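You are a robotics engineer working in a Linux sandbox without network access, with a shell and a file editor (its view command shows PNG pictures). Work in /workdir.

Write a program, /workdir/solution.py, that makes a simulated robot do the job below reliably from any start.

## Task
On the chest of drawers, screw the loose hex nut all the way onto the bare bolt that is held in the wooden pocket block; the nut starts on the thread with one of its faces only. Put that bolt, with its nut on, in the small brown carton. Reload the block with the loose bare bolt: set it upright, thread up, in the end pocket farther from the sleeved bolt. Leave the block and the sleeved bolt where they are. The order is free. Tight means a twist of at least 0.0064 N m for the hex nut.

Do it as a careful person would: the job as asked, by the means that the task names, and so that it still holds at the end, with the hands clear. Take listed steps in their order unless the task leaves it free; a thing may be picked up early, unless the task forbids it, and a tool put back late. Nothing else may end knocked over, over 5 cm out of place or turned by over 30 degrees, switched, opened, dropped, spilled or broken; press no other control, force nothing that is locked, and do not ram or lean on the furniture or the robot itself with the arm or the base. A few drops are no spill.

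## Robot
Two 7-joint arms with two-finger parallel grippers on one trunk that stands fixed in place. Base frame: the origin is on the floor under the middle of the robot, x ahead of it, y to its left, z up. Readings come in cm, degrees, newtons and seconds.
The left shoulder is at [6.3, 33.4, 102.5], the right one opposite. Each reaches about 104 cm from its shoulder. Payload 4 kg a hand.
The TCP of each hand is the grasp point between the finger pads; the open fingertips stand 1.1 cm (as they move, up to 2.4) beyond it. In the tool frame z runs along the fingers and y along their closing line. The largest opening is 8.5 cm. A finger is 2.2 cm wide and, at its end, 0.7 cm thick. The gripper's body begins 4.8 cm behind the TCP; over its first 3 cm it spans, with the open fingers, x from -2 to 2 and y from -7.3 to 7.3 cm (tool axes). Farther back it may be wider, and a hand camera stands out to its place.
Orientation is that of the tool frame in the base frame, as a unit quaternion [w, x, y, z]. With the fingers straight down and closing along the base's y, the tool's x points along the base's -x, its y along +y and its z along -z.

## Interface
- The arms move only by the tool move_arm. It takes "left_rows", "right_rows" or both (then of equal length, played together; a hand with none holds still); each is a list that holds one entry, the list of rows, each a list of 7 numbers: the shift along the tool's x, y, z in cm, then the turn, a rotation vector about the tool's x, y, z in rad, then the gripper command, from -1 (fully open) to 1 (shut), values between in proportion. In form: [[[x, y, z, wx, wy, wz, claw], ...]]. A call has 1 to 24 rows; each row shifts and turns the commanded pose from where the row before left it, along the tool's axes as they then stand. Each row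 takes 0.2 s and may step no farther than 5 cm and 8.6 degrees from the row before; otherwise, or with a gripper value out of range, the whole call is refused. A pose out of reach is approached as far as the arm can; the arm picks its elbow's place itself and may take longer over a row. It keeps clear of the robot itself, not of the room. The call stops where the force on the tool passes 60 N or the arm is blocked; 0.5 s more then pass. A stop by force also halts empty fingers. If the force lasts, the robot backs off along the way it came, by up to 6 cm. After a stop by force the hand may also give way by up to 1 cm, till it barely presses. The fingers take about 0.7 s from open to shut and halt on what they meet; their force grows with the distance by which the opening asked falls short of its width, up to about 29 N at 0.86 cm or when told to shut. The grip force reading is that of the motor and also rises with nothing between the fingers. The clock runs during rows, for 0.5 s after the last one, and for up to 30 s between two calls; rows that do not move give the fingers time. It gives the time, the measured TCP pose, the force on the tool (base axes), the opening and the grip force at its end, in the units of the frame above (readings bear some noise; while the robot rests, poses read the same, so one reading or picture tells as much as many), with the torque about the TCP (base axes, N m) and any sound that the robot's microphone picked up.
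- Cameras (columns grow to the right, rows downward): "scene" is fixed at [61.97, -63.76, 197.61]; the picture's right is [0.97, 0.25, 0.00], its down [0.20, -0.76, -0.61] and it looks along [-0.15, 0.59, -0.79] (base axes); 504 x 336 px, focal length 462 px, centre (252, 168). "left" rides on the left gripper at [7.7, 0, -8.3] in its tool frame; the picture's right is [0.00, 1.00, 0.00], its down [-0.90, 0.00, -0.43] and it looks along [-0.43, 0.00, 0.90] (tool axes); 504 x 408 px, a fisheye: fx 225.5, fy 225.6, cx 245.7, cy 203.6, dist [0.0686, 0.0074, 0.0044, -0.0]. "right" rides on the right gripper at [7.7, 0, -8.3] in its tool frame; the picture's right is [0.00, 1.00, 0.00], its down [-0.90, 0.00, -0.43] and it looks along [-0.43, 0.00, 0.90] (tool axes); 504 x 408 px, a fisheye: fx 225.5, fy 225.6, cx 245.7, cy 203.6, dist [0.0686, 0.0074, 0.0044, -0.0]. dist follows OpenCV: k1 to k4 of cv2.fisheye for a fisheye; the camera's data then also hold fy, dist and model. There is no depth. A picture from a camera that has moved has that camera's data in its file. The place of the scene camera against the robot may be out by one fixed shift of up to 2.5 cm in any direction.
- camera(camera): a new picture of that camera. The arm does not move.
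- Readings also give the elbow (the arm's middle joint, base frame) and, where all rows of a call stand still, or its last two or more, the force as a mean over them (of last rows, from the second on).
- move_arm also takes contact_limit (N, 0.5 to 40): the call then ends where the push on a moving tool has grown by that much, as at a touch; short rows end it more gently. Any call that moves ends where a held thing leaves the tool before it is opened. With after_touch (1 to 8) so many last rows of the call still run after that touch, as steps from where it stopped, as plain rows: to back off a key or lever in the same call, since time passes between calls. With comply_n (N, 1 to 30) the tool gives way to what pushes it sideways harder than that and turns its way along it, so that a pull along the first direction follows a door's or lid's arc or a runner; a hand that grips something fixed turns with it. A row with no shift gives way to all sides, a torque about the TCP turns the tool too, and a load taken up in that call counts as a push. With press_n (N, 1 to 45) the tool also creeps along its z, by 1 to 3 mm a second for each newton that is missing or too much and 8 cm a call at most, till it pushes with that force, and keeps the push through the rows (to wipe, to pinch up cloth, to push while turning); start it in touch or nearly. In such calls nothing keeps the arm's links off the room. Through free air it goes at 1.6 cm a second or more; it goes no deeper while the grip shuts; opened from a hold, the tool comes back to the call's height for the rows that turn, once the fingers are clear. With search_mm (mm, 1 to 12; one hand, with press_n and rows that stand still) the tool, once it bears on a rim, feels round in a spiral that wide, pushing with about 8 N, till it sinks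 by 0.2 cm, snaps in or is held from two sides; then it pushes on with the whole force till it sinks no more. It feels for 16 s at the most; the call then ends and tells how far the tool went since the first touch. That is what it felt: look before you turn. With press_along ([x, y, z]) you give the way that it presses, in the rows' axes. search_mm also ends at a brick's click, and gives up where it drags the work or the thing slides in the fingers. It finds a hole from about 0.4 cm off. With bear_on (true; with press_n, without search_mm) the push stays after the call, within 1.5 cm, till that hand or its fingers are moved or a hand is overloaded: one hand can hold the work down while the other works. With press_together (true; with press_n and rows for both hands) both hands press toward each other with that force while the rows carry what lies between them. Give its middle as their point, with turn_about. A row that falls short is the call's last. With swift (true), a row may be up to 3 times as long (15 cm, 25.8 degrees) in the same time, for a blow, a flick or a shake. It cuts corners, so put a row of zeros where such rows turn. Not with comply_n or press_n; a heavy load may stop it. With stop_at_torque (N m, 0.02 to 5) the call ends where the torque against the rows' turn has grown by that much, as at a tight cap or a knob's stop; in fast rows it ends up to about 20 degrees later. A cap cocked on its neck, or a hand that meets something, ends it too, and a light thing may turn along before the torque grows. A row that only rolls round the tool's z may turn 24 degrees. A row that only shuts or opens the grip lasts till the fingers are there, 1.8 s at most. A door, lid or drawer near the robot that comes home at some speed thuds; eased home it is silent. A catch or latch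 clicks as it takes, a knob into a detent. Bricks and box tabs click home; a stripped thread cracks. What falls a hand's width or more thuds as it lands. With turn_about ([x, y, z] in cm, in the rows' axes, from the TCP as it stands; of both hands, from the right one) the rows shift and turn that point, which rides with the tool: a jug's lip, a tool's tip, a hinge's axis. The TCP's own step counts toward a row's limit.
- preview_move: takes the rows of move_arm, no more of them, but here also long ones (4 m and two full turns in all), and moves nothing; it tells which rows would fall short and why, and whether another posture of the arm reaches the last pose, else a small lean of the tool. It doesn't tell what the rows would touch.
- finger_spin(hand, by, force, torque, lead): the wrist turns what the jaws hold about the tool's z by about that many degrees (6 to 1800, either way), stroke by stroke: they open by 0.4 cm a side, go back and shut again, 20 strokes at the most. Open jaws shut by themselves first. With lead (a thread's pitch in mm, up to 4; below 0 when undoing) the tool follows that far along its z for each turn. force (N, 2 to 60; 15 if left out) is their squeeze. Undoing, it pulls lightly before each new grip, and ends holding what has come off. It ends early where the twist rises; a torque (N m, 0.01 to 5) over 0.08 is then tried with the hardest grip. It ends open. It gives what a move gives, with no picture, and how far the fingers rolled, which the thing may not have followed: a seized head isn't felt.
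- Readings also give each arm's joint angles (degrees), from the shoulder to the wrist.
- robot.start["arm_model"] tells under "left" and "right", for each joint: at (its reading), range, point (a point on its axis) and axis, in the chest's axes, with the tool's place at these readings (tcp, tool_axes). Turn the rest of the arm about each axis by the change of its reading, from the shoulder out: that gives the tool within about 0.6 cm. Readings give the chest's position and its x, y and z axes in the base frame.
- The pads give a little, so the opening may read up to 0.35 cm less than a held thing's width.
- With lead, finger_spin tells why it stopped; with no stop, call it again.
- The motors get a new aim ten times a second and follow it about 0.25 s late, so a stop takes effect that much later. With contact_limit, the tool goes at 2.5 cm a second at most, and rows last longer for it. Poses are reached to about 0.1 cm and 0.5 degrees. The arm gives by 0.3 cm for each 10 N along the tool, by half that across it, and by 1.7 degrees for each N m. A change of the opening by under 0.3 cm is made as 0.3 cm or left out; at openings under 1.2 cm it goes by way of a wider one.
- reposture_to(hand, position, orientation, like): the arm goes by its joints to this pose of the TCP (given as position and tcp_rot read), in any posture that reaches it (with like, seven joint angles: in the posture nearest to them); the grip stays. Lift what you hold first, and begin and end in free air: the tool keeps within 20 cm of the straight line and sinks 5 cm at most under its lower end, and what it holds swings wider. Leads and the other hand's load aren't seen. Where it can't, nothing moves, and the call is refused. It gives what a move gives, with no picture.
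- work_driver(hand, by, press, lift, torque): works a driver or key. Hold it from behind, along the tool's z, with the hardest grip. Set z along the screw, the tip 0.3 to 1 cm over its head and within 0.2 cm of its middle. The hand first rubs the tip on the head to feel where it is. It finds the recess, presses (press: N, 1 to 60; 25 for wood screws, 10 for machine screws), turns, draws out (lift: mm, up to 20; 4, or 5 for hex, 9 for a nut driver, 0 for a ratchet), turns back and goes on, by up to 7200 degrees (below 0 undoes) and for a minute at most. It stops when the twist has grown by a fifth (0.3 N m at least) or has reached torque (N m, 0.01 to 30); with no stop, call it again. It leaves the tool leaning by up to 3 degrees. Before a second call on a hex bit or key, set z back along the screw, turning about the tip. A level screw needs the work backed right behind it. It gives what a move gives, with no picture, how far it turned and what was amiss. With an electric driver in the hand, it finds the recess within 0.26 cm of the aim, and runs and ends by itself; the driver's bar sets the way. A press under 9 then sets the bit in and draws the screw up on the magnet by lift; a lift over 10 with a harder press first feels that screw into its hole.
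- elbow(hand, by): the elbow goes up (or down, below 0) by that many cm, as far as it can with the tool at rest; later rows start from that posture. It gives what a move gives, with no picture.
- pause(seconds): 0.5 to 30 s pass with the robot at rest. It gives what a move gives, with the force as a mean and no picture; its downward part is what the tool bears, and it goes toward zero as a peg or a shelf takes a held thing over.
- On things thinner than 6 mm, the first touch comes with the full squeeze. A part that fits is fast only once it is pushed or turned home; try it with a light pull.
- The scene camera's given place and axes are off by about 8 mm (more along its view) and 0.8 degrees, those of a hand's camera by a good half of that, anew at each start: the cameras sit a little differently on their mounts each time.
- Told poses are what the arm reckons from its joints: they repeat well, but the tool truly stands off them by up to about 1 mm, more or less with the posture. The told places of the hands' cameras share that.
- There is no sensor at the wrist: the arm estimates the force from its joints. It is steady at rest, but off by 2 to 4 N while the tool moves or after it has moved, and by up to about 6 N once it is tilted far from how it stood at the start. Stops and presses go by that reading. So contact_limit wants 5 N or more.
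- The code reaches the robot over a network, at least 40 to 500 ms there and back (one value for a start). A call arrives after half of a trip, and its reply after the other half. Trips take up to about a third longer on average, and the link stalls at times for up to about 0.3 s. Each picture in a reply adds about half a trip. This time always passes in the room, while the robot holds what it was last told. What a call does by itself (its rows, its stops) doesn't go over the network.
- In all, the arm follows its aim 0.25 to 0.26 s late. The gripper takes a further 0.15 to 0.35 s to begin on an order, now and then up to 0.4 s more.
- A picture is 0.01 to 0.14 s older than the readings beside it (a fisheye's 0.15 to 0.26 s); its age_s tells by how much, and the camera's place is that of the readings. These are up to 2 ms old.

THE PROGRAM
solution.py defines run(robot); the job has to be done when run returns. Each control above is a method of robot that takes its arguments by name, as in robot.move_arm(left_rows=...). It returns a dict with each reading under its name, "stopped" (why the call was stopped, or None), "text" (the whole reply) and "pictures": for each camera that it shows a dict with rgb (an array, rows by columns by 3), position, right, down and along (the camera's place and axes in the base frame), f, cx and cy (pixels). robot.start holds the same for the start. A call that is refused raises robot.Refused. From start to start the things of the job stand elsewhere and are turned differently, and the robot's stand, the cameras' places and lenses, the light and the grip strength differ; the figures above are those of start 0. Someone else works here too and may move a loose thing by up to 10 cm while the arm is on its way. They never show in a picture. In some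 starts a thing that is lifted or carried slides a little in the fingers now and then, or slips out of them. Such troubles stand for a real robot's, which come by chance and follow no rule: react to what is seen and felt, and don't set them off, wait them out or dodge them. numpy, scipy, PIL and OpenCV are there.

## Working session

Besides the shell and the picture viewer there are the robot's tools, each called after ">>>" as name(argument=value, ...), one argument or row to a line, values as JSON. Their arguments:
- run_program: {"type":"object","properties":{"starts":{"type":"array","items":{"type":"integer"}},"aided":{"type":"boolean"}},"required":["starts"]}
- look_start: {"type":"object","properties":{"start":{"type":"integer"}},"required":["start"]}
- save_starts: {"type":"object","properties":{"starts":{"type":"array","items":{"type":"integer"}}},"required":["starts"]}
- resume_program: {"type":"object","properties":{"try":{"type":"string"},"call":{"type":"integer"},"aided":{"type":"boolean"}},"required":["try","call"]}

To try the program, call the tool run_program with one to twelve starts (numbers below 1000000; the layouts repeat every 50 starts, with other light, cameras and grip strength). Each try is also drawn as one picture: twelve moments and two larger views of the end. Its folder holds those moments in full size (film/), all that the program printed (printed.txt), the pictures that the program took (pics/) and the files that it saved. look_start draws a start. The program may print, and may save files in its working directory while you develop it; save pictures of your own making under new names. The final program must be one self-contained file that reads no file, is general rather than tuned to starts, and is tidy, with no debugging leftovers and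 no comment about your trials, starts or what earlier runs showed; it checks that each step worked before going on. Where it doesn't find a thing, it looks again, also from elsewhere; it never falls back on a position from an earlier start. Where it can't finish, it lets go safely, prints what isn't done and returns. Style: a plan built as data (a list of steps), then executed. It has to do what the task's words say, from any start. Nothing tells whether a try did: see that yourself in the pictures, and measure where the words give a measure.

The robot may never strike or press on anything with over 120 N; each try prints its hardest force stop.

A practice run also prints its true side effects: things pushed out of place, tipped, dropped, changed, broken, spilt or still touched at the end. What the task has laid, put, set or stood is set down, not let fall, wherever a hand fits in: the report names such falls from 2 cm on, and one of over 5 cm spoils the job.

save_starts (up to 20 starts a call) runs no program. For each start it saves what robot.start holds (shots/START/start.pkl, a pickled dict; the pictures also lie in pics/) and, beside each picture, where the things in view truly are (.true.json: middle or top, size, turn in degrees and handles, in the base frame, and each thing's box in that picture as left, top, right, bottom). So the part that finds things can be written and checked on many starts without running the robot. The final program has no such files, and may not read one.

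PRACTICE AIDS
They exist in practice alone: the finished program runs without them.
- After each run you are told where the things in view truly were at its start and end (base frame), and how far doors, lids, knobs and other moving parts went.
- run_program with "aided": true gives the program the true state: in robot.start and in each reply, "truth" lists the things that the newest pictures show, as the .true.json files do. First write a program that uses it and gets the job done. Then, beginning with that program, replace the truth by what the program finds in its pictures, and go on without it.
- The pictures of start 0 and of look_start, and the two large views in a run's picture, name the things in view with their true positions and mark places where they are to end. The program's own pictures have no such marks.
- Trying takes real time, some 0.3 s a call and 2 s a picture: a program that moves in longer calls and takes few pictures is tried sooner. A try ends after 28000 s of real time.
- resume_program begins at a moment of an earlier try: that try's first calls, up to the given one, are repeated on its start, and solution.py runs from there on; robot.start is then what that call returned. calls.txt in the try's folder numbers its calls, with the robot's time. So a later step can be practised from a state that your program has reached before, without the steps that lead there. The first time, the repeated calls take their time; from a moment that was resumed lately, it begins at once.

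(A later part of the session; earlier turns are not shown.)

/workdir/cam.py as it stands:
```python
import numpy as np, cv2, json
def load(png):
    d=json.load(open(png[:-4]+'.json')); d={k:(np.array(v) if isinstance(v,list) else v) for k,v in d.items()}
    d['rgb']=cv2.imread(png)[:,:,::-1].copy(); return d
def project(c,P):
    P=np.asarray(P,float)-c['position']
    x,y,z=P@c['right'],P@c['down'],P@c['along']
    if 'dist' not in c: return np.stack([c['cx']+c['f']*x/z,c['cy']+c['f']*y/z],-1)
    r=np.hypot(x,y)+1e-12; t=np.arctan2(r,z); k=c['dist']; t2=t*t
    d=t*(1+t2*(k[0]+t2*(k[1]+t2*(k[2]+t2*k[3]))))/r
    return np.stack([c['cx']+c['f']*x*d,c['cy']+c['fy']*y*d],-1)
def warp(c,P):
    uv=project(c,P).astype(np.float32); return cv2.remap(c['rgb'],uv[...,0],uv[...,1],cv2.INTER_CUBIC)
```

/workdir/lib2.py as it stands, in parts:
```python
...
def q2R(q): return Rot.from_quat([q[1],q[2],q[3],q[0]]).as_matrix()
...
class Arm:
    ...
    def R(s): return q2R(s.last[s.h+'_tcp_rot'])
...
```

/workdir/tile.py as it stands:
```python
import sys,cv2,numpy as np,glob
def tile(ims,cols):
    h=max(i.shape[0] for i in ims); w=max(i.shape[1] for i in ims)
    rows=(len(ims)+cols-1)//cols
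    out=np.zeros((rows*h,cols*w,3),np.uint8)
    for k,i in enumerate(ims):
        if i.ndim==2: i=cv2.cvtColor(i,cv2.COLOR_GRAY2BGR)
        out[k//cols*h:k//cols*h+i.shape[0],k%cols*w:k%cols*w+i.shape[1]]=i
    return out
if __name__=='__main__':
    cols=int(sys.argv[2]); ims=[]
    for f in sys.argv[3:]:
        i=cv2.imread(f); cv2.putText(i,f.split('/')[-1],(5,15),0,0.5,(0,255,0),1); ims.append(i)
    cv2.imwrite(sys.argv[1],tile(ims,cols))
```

View /workdir/v/a.png

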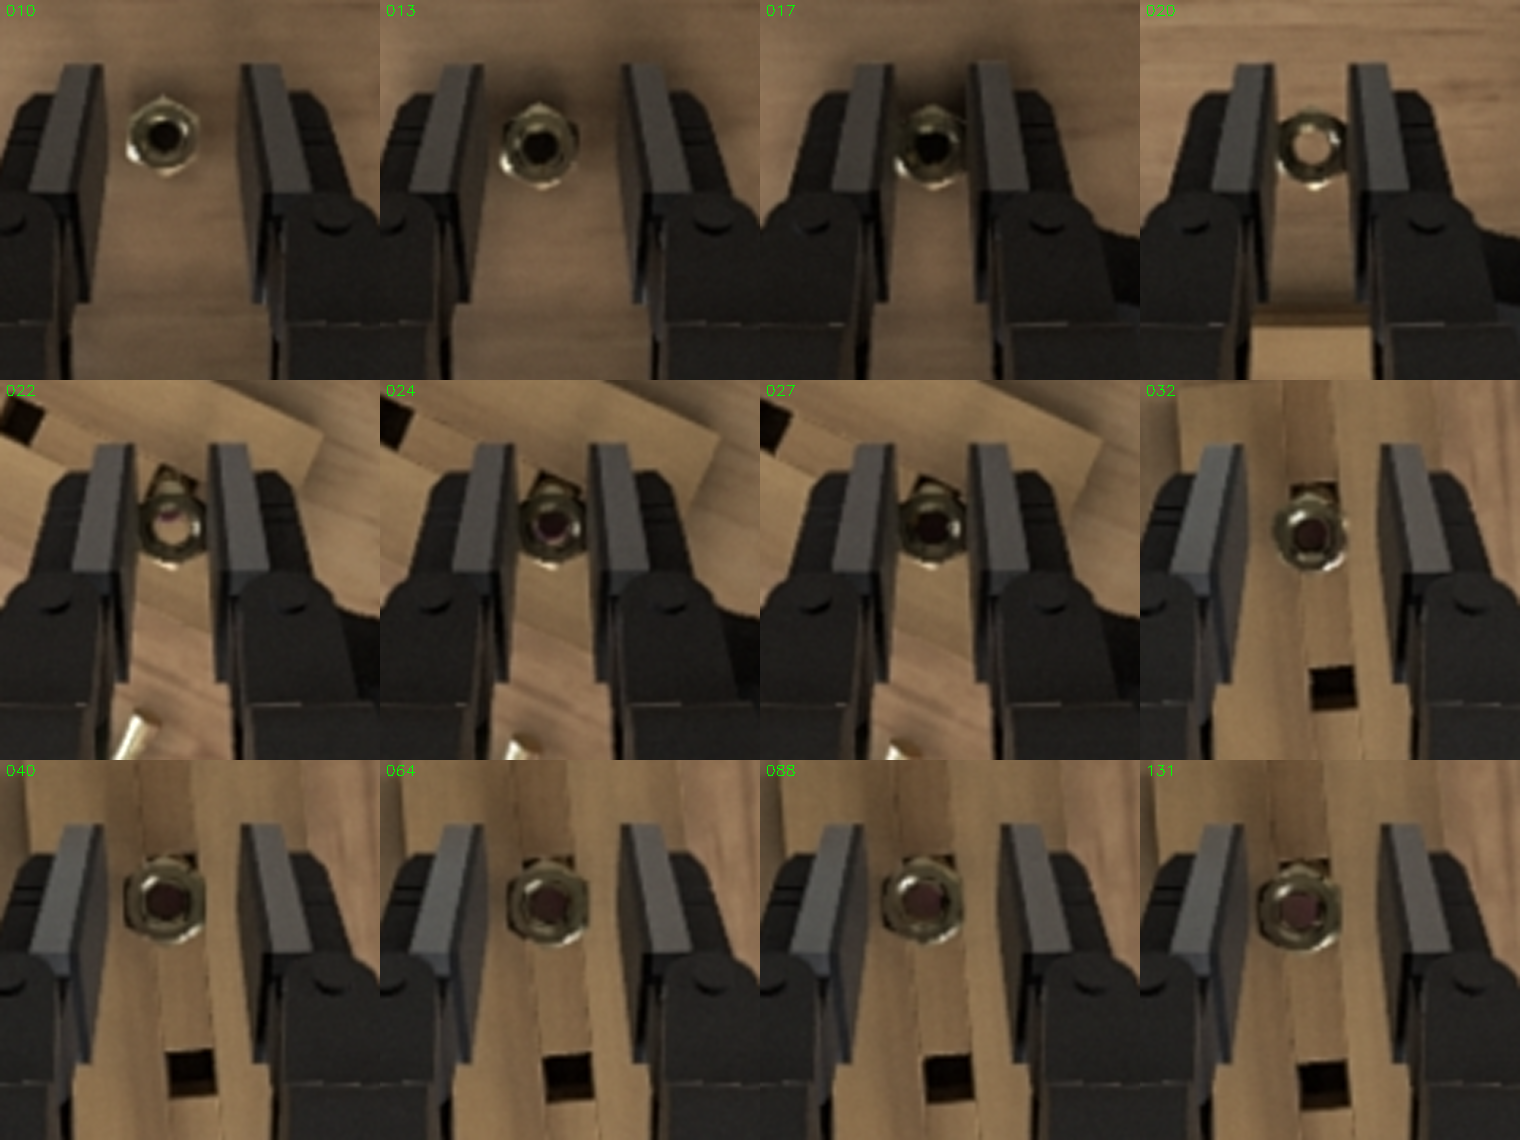

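View /workdir/v/b.png

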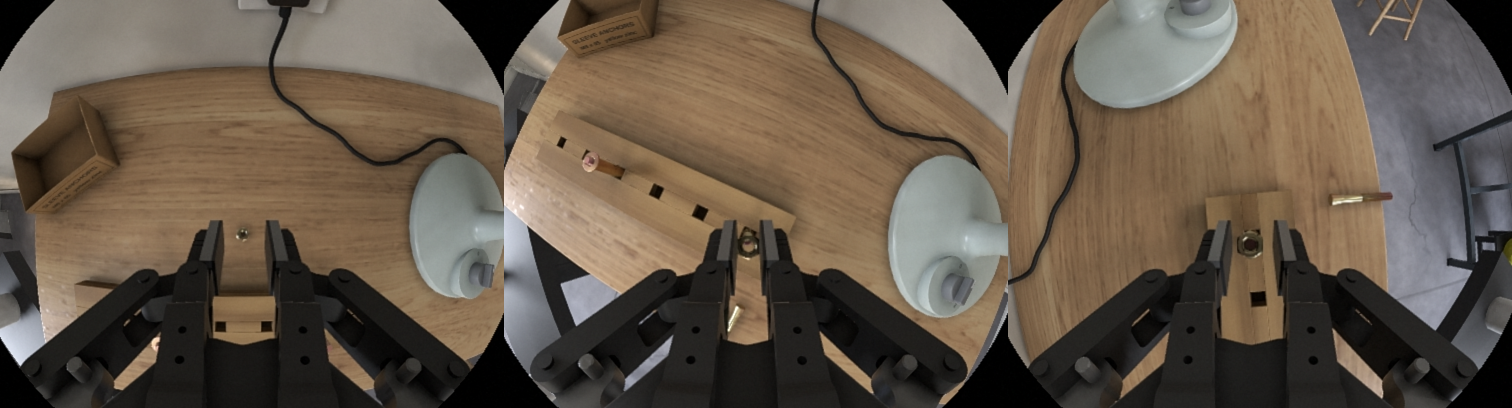

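```bash
cd /workdir && python3 -c "
import pickle,numpy as np,cv2
from lib2 import *
from cam import *
from tile import tile
np.set_printoptions(suppress=True,precision=3)
ims=[]
for s in range(12):
    d=pickle.load(open(f'shots/{s}/start.pkl','rb'))
    for h in ('left','right'):
        c=d['pictures'][h]; R=q2R(d[h+'_tcp_rot']); p=np.array(d[h+'_position'])
        print(s,h[0],R.T@(c['position']-p),R.T@c['along'],R.T@c['right'],c['f'],c['fy'],c['cx'],c['cy'],c['dist'],d[h+'_finger_gap'])
        if s<6:
            im=cv2.resize(c['rgb'][225:325,110:390,::-1],None,fx=2.7,fy=2.7,interpolation=cv2.INTER_CUBIC)
            for sg in (-1,1):
              for x in (-1.1,1.1):
                for y in (4.26,4.96):
                  for z in (1.1,-2.65):
                    u=(project(c,p+R@[x,sg*y,z])-[110,225]+.5)*2.7-.5
                    cv2.circle(im,tuple(np.round(u).astype(int)),2,(0,255,0),-1)
            ims.append(im)
cv2.imwrite('v/a.png',tile(ims,2))
"
```

```text
0 l [ 7.61 -0.02 -8.28] [-0.429  0.001  0.903] [-0.     1.    -0.001] 225.5 225.6 245.7 203.6 [ 0.069  0.007  0.004 -0.   ] 8.51
0 r [ 7.66  0.07 -8.28] [-0.429  0.     0.903] [-0.001  1.    -0.001] 225.5 225.6 245.7 203.6 [ 0.069  0.007  0.004 -0.   ] 8.51
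1 l [ 7.763  0.006 -8.266] [-0.431 -0.001  0.902] [-0.001  1.     0.001] 225.5 225.6 245.7 203.6 [ 0.069  0.007  0.004 -0.   ] 8.52
1 r [ 7.7   -0.055 -8.31 ] [-0.431 -0.001  0.902] [-0.001  1.     0.001] 225.5 225.6 245.7 203.6 [ 0.069  0.007  0.004 -0.   ] 8.52
2 l [ 7.66  -0.035 -8.26 ] [-0.431  0.001  0.903] [-0.002  1.    -0.002] 225.5 225.6 245.7 203.6 [ 0.069  0.007  0.004 -0.   ] 8.5
2 r [ 7.613  0.047 -8.275] [-0.431  0.     0.902] [-0.001  1.    -0.   ] 225.5 225.6 245.7 203.6 [ 0.069  0.007  0.004 -0.   ] 8.5
3 l [ 7.67 -0.06 -8.28] [-0.431 -0.001  0.902] [0.    1.    0.001] 225.5 225.6 245.7 203.6 [ 0.069  0.007  0.004 -0.   ] 8.52
3 r [ 7.67  -0.006 -8.25 ] [-0.431 -0.     0.903] [-0.001  1.    -0.   ] 225.5 225.6 245.7 203.6 [ 0.069  0.007  0.004 -0.   ] 8.52
4 l [ 7.72  -0.025 -8.28 ] [-0.429 -0.001  0.903] [-0.002  1.     0.001] 225.5 225.6 245.7 203.6 [ 0.069  0.007  0.004 -0.   ] 8.53
4 r [ 7.656 -0.075 -8.285] [-0.431 -0.001  0.902] [-0.     1.     0.001] 225.5 225.6 245.7 203.6 [ 0.069  0.007  0.004 -0.   ] 8.53
5 l [ 7.6   -0.045 -8.03 ] [-0.43  -0.     0.903] [0.001 1.    0.001] 225.5 225.6 245.7 203.6 [ 0.069  0.007  0.004 -0.   ] 8.53
5 r [ 7.693 -0.093 -8.279] [-0.431 -0.001  0.903] [0.001 1.    0.002] 225.5 225.6 245.7 203.6 [ 0.069  0.007  0.004 -0.   ] 8.53
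6 l [ 7.7  -0.06 -8.31] [-0.431 -0.001  0.902] [-0.     1.     0.001] 225.5 225.6 245.7 203.6 [ 0.069  0.007  0.004 -0.   ] 8.53
6 r [ 7.644 -0.075 -8.255] [-0.431 -0.002  0.903] [-0.002  1.     0.001] 225.5 225.6 245.7 203.6 [ 0.069  0.007  0.004 -0.   ] 8.53
7 l [ 7.76  0.05 -8.3 ] [-0.431 -0.001  0.902] [0.002 1.    0.001] 225.5 225.6 245.7 203.6 [ 0.069  0.007  0.004 -0.   ] 8.52
7 r [ 7.78  0.   -8.28] [-0.431 -0.001  0.902] [0.002 1.    0.002] 225.5 225.6 245.7 203.6 [ 0.069  0.007  0.004 -0.   ] 8.52
8 l [ 7.65  0.03 -8.29] [-0.429  0.     0.903] [0.002 1.    0.001] 225.5 225.6 245.7 203.6 [ 0.069  0.007  0.004 -0.   ] 8.53
8 r [ 7.71   0.028 -8.28 ] [-0.43   0.001  0.903] [ 0.002  1.    -0.   ] 225.5 225.6 245.7 203.6 [ 0.069  0.007  0.004 -0.   ] 8.53
9 l [ 7.65   0.005 -8.28 ] [-0.429 -0.001  0.903] [-0.001  1.     0.002] 225.5 225.6 245.7 203.6 [ 0.069  0.007  0.004 -0.   ] 8.53
9 r [ 7.67   0.039 -8.29 ] [-0.429 -0.001  0.904] [-0.  1.  0.] 225.5 225.6 245.7 203.6 [ 0.069  0.007  0.004 -0.   ] 8.53
10 l [ 7.653 -0.03  -8.275] [-0.43  -0.     0.903] [0.001 1.    0.   ] 225.5 225.6 245.7 203.6 [ 0.069  0.007  0.004 -0.   ] 8.5
10 r [ 7.65  0.02 -8.26] [-0.431 -0.     0.902] [0. 1. 0.] 225.5 225.6 245.7 203.6 [ 0.069  0.007  0.004 -0.   ] 8.5
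11 l [ 7.68  -0.043 -8.31 ] [-0.43  -0.002  0.903] [-0.002  1.     0.001] 225.5 225.6 245.7 203.6 [ 0.069  0.007  0.004 -0.   ] 8.51
11 r [ 7.63  -0.008 -8.29 ] [-0.43  -0.002  0.903] [-0.002  1.     0.001] 225.5 225.6 245.7 203.6 [ 0.069  0.007  0.004 -0.   ] 8.51
```

View /workdir/v/a.png

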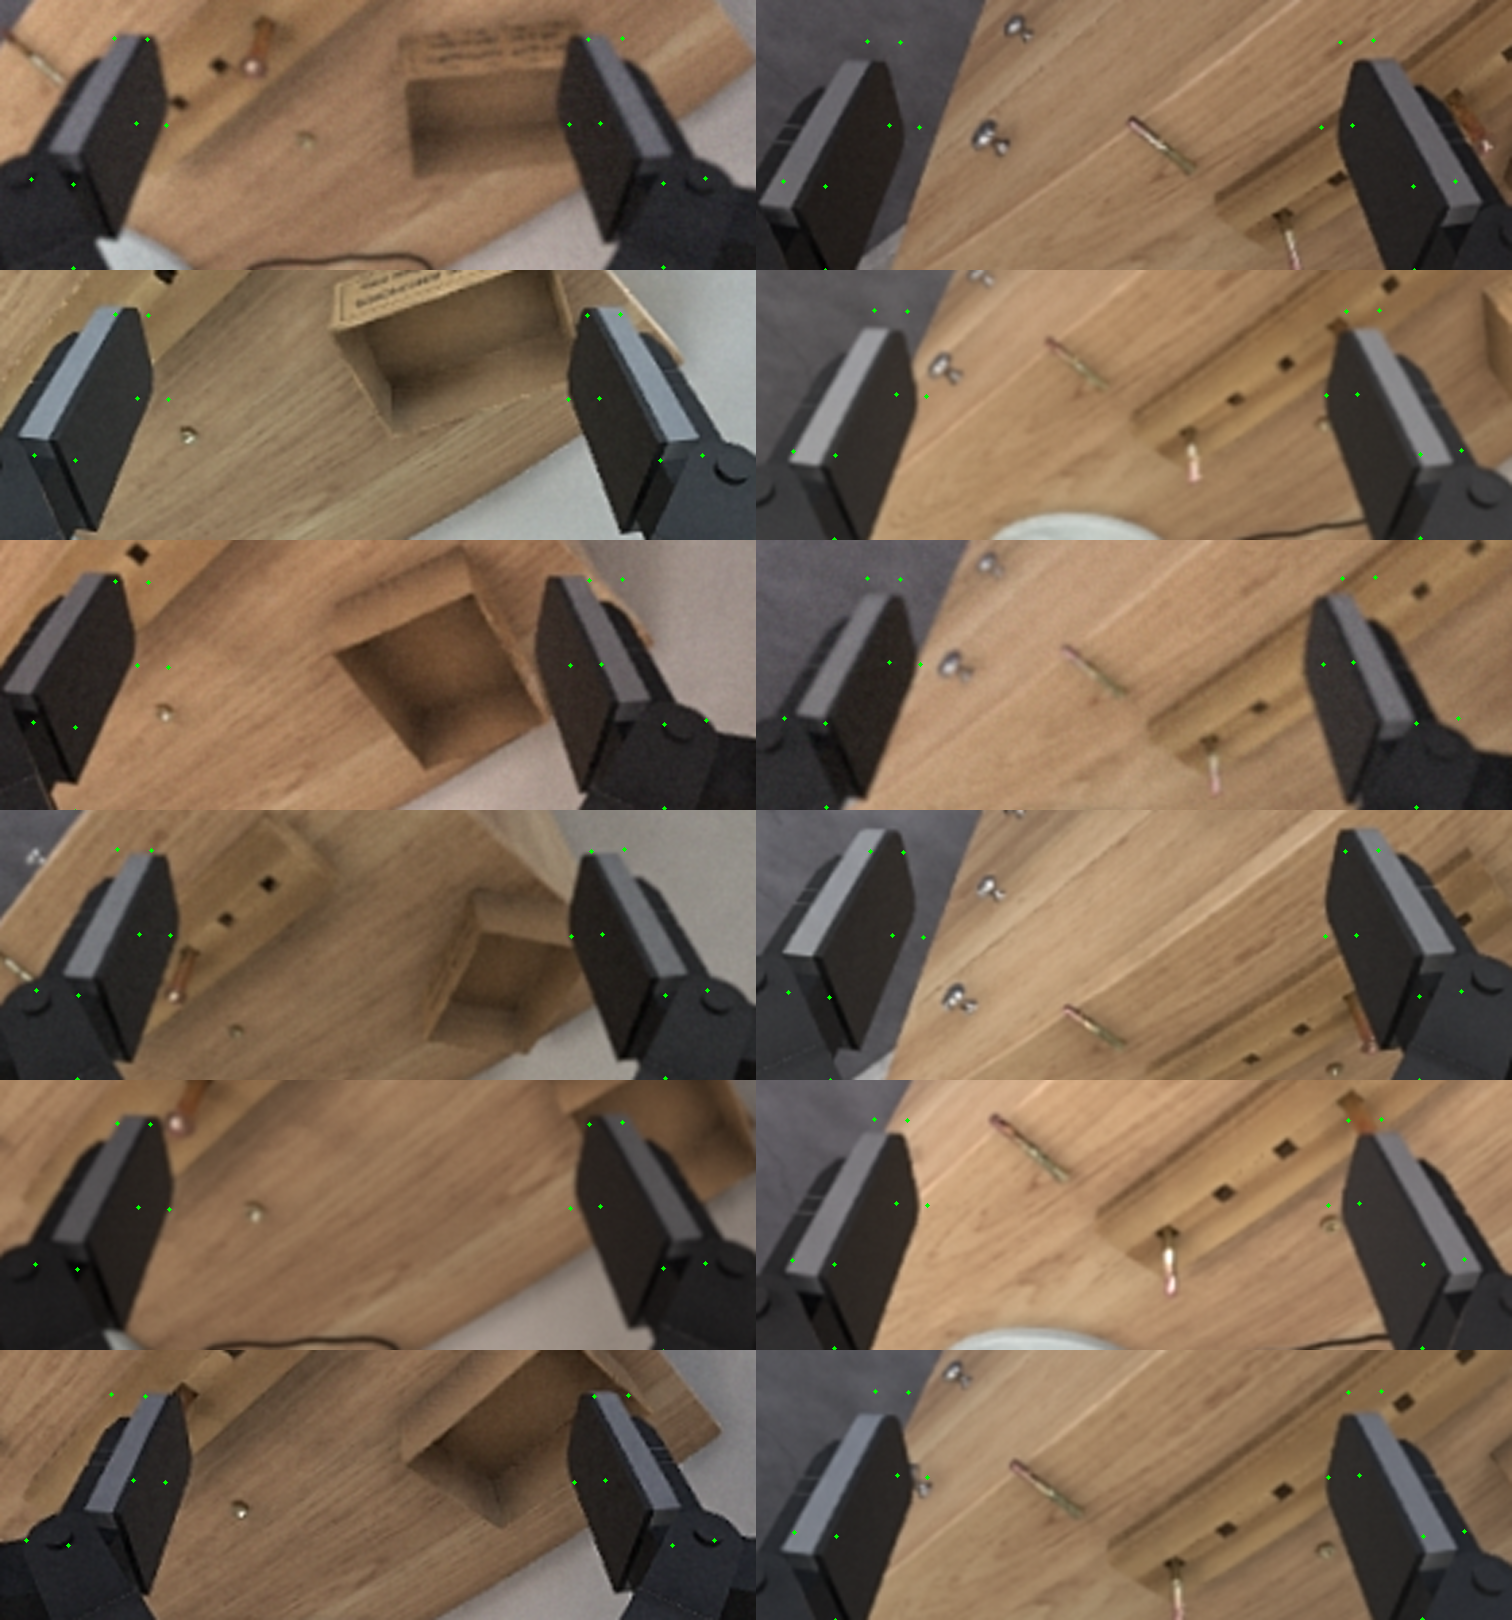

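```bash
cd /workdir; ls; ls runs; cat lib2.py; cat cam.py; cat tile.py
```

```text
__pycache__
cam.py
lib.py
lib2.py
pics
runs
shots
solution.py
start0
summ.py
tile.py
v
004_start4
005_start4
006_start4
007_start4
008_start3
009_start3
010_start3
011_start3
import numpy as np, time
from scipy.spatial.transform import Rotation as Rot
UP=np.array([0,0,1.])
def q2R(q): return Rot.from_quat([q[1],q[2],q[3],q[0]]).as_matrix()
def rot(axis,deg):
    a=np.array(axis,float); return Rot.from_rotvec(a/np.linalg.norm(a)*np.radians(deg)).as_matrix()
def frame(h,t): return rot(UP,h)@rot([0,1,0],-t)@np.diag([1.,-1,-1])
def claw(gap): return float(np.clip(1-2*gap/8.5,-1,1))
def extra(r): return [l for l in r['text'].split('\n') if not l.startswith(('left','right_','chest','clock','right joints'))]
def tr(robot,cam='right',names=('hex nut','cone bolt','pocket block'),show=True):
    r=robot.camera(camera=cam)
    T=r.get('truth',[])
    if show: print('  truth',[(t['name'][:5],t['centre'],t.get('yaw'),t.get('tilt')) for t in T if t['name'] in names])
    return T
class Arm:
    def __init__(s,robot,hand):
        s.r=robot; s.h=hand; s.last=robot.start; s.claw=claw(robot.start[hand+'_finger_gap'])
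        if robot.start[hand+'_gripper_force']>10: s.claw=1.0
        s.sync()
    def sync(s): s.ap,s.aR=s.p,s.R
    @property
    def p(s): return np.array(s.last[s.h+'_position'])
    @property
    def R(s): return q2R(s.last[s.h+'_tcp_rot'])
    @property
    def gap(s): return s.last[s.h+'_finger_gap']
    @property
    def F(s): return np.array(s.last[s.h+'_force'])
    def line(s,p,R,step=3.0,turn=8.0,start=None):
        p0,R0=start or (s.ap,s.aR)
        d=np.array(p,float)-p0; w=Rot.from_matrix(R0.T@R).as_rotvec()
        n=int(max(1,np.ceil(np.linalg.norm(d)/step),np.ceil(np.degrees(np.linalg.norm(w))/turn)))
        return [(p0+d*i/n,R0@Rot.from_rotvec(w*i/n).as_matrix()) for i in range(1,n+1)]
    def play(s,poses,rest=1,tag='go',**k):
        poses=list(poses)+[poses[-1]]*rest
        for i in range(0,len(poses),24):
            rows=[]
            for p,R in poses[i:i+24]:
                rows.append([*map(float,s.aR.T@(p-s.ap)),*map(float,Rot.from_matrix(s.aR.T@R).as_rotvec()),s.claw]); s.ap,s.aR=p,R
            s.last=s.r.move_arm(**{s.h+'_rows':[rows]},**k)
            if s.last['stopped'] or extra(s.last): break
        if tag: s.show(tag)
        if s.last['stopped'] or np.linalg.norm(s.p-s.ap)>1.2 or 'press_n' in k: s.sync()
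    def go(s,p,R=None,step=3.0,turn=8.0,**k): s.play(s.line(p,s.aR if R is None else R,step,turn),**k)
    def show(s,tag):
        l=s.last;h=s.h
        print(tag,h[0],'t',l['clock'],s.p,'err',np.round(s.p-s.ap,2),f'{np.degrees(Rot.from_matrix(s.aR.T@s.R).magnitude()):.1f}','F',l[h+'_force'],'M',l[h+'_moment'],'gap',l[h+'_finger_gap'],'gf',l[h+'_gripper_force'],'J',[round(j) for j in l[h+'_joint angles']],extra(l) or '')
    def grip(s,gap,tag='grip'):
        s.claw=claw(gap); s.play([(s.ap,s.aR)],rest=0,tag=tag)
def give(R,F):
    return R@(np.array([.015,.015,.03])*(R.T@F))
import numpy as np, cv2, json
def load(png):
    d=json.load(open(png[:-4]+'.json')); d={k:(np.array(v) if isinstance(v,list) else v) for k,v in d.items()}
    d['rgb']=cv2.imread(png)[:,:,::-1].copy(); return d
def project(c,P):
    P=np.asarray(P,float)-c['position']
    x,y,z=P@c['right'],P@c['down'],P@c['along']
    if 'dist' not in c: return np.stack([c['cx']+c['f']*x/z,c['cy']+c['f']*y/z],-1)
    r=np.hypot(x,y)+1e-12; t=np.arctan2(r,z); k=c['dist']; t2=t*t
    d=t*(1+t2*(k[0]+t2*(k[1]+t2*(k[2]+t2*k[3]))))/r
    return np.stack([c['cx']+c['f']*x*d,c['cy']+c['fy']*y*d],-1)
def warp(c,P):
    uv=project(c,P).astype(np.float32); return cv2.remap(c['rgb'],uv[...,0],uv[...,1],cv2.INTER_CUBIC)
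import sys,cv2,numpy as np,glob
def tile(ims,cols):
    h=max(i.shape[0] for i in ims); w=max(i.shape[1] for i in ims)
    rows=(len(ims)+cols-1)//cols
    out=np.zeros((rows*h,cols*w,3),np.uint8)
    for k,i in enumerate(ims):
        if i.ndim==2: i=cv2.cvtColor(i,cv2.COLOR_GRAY2BGR)
        out[k//cols*h:k//cols*h+i.shape[0],k%cols*w:k%cols*w+i.shape[1]]=i
    return out
if __name__=='__main__':
    cols=int(sys.argv[2]); ims=[]
    for f in sys.argv[3:]:
        i=cv2.imread(f); cv2.putText(i,f.split('/')[-1],(5,15),0,0.5,(0,255,0),1); ims.append(i)
    cv2.imwrite(sys.argv[1],tile(ims,cols))
```

```bash
cd /workdir; cat solution.py; cat summ.py; cat shots/0/pics/000_scene.true.json | head -150
```

```text
import sys
sys.path.insert(0,'/workdir')
from lib2 import *
def run(robot):
    a=Arm(robot,'right')
    t=30;h0=20
    held=np.array([0,0,1.4]); c=np.array([71.93,-11.37,102.5])
    def pose(h,c,f=0): 
        R=frame(h,t); return (c-R@held+give(R,-f*UP),R)
    def settle(p,R):
        for i in range(3):
            a.sync(); a.go(p,R,rest=3,tag=None)
            if np.linalg.norm(a.p-p)<0.04: break
        a.show('settled')
    a.grip(2.4)
    for f in (0,10,20,35,0,35,15):
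        settle(*pose(h0+50,c)); a.grip(0,tag=None)
        a.play([pose(h0+50,c,f*i/3) for i in (1,2,3)],tag='press')
        M=[];F=[]
        for j in range(15):
            a.play([pose(h0+50-8*j-4*i,c,f) for i in (1,2)],rest=0,tag=None); M.append(a.last['right_moment'][2]);F.append(a.F[2])
            if extra(a.last): print(extra(a.last))
        print('f',f,'Fz',np.mean(F).round(1),'Mz',np.mean(M).round(3),np.std(M).round(3),M)
        a.play([pose(h0-70,c)],tag='ease')
        a.grip(2.4,tag='open'); T=tr(robot,names=('hex nut','cone bolt'))
        n=[x for x in T if x['name']=='hex nut'][0]; b=[x for x in T if x['name']=='cone bolt' and x['tilt']<45][0]
        print('rel',(n['yaw']-b['yaw'])%360)
        c[:2]=n['centre'][:2]
        a.play([pose(h0-70+8*i,c) for i in range(1,16)],tag='back')
import json,glob,pickle,sys
other=set()
for s in sorted(int(p.split('/')[1]) for p in glob.glob('shots/*')):
    seen={}
    for c in ('scene','left','right'):
        for t in json.load(open(f'shots/{s}/pics/000_{c}.true.json'))['things']:
            key=(t['name'],tuple(t.get('centre',t.get('top',[]))))
            seen.setdefault(key,[t,''])
            if 'box' in t: seen[key][1]+=c[0]
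    d=pickle.load(open(f'shots/{s}/start.pkl','rb'))
    out=f'{s:2d} '
    for k in sorted(seen):
        t,c=seen[k]
        n=k[0]
        if n=='cone bolt': out+=f"{'L' if t['tilt']>45 else 'B'}{k[1]}{t['yaw']:.0f} "
        elif n=='hex nut': out+=f"N{k[1]}{t['yaw']:.0f},{t['tilt']} "
        elif n=='pocket block': out+=f"P{k[1][:2]}{t['yaw']:.0f} "
        elif n=='small carton': out+=f"C{k[1][:2]}{t['yaw']:.0f} "
        elif n=='expansion sleeve': out+=f"S{k[1][:2]} "
        elif n in('flat washer','first pocket of the block'): pass
        else: other.add((s,json.dumps(t)))
    print(out)
for o in sorted(other): print(o)
{"time_s": 0.0, "things": [{"name": "cone bolt", "centre": [61.2, -7.4, 99.4], "size": [1.2, 1.2, 6.5], "yaw": 135.0, "tilt": 0, "foot_top_z": [96.2, 102.7], "box": [312, 222, 318, 237]}, {"name": "small carton", "centre": [57.0, 19.1, 97.5], "size": [13.0, 9.5, 5.0], "yaw": -84.0, "tilt": 0, "foot_top_z": [95.0, 100.0], "box": [296, 125, 336, 175]}, {"name": "cone bolt", "centre": [55.4, -16.5, 95.5], "size": [1.2, 1.2, 6.5], "yaw": -45.0, "tilt": 92, "foot_top_z": [94.5, 96.4], "box": [271, 258, 296, 274]}, {"name": "first pocket of the block", "top": [61.2, -7.4, 96.2], "size": [1.3, 1.3], "yaw": 135.0}, {"name": "flat washer", "centre": [50.6, 3.2, 102.1], "size": [1.8, 1.8, 0.2], "yaw": -165.0, "tilt": 0, "foot_top_z": [102.0, 102.1]}, {"name": "expansion sleeve", "centre": [50.6, 3.2, 99.5], "size": [1.2, 1.2, 5.0], "yaw": -165.0, "tilt": 0, "foot_top_z": [97.0, 102.0], "box": [279, 180, 284, 193]}, {"name": "pocket block", "centre": [52.3, 1.4, 96.2], "size": [32.0, 7.0, 2.4], "yaw": 135.0, "tilt": 0, "foot_top_z": [95.0, 97.4], "box": [244, 151, 334, 256]}]}
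```

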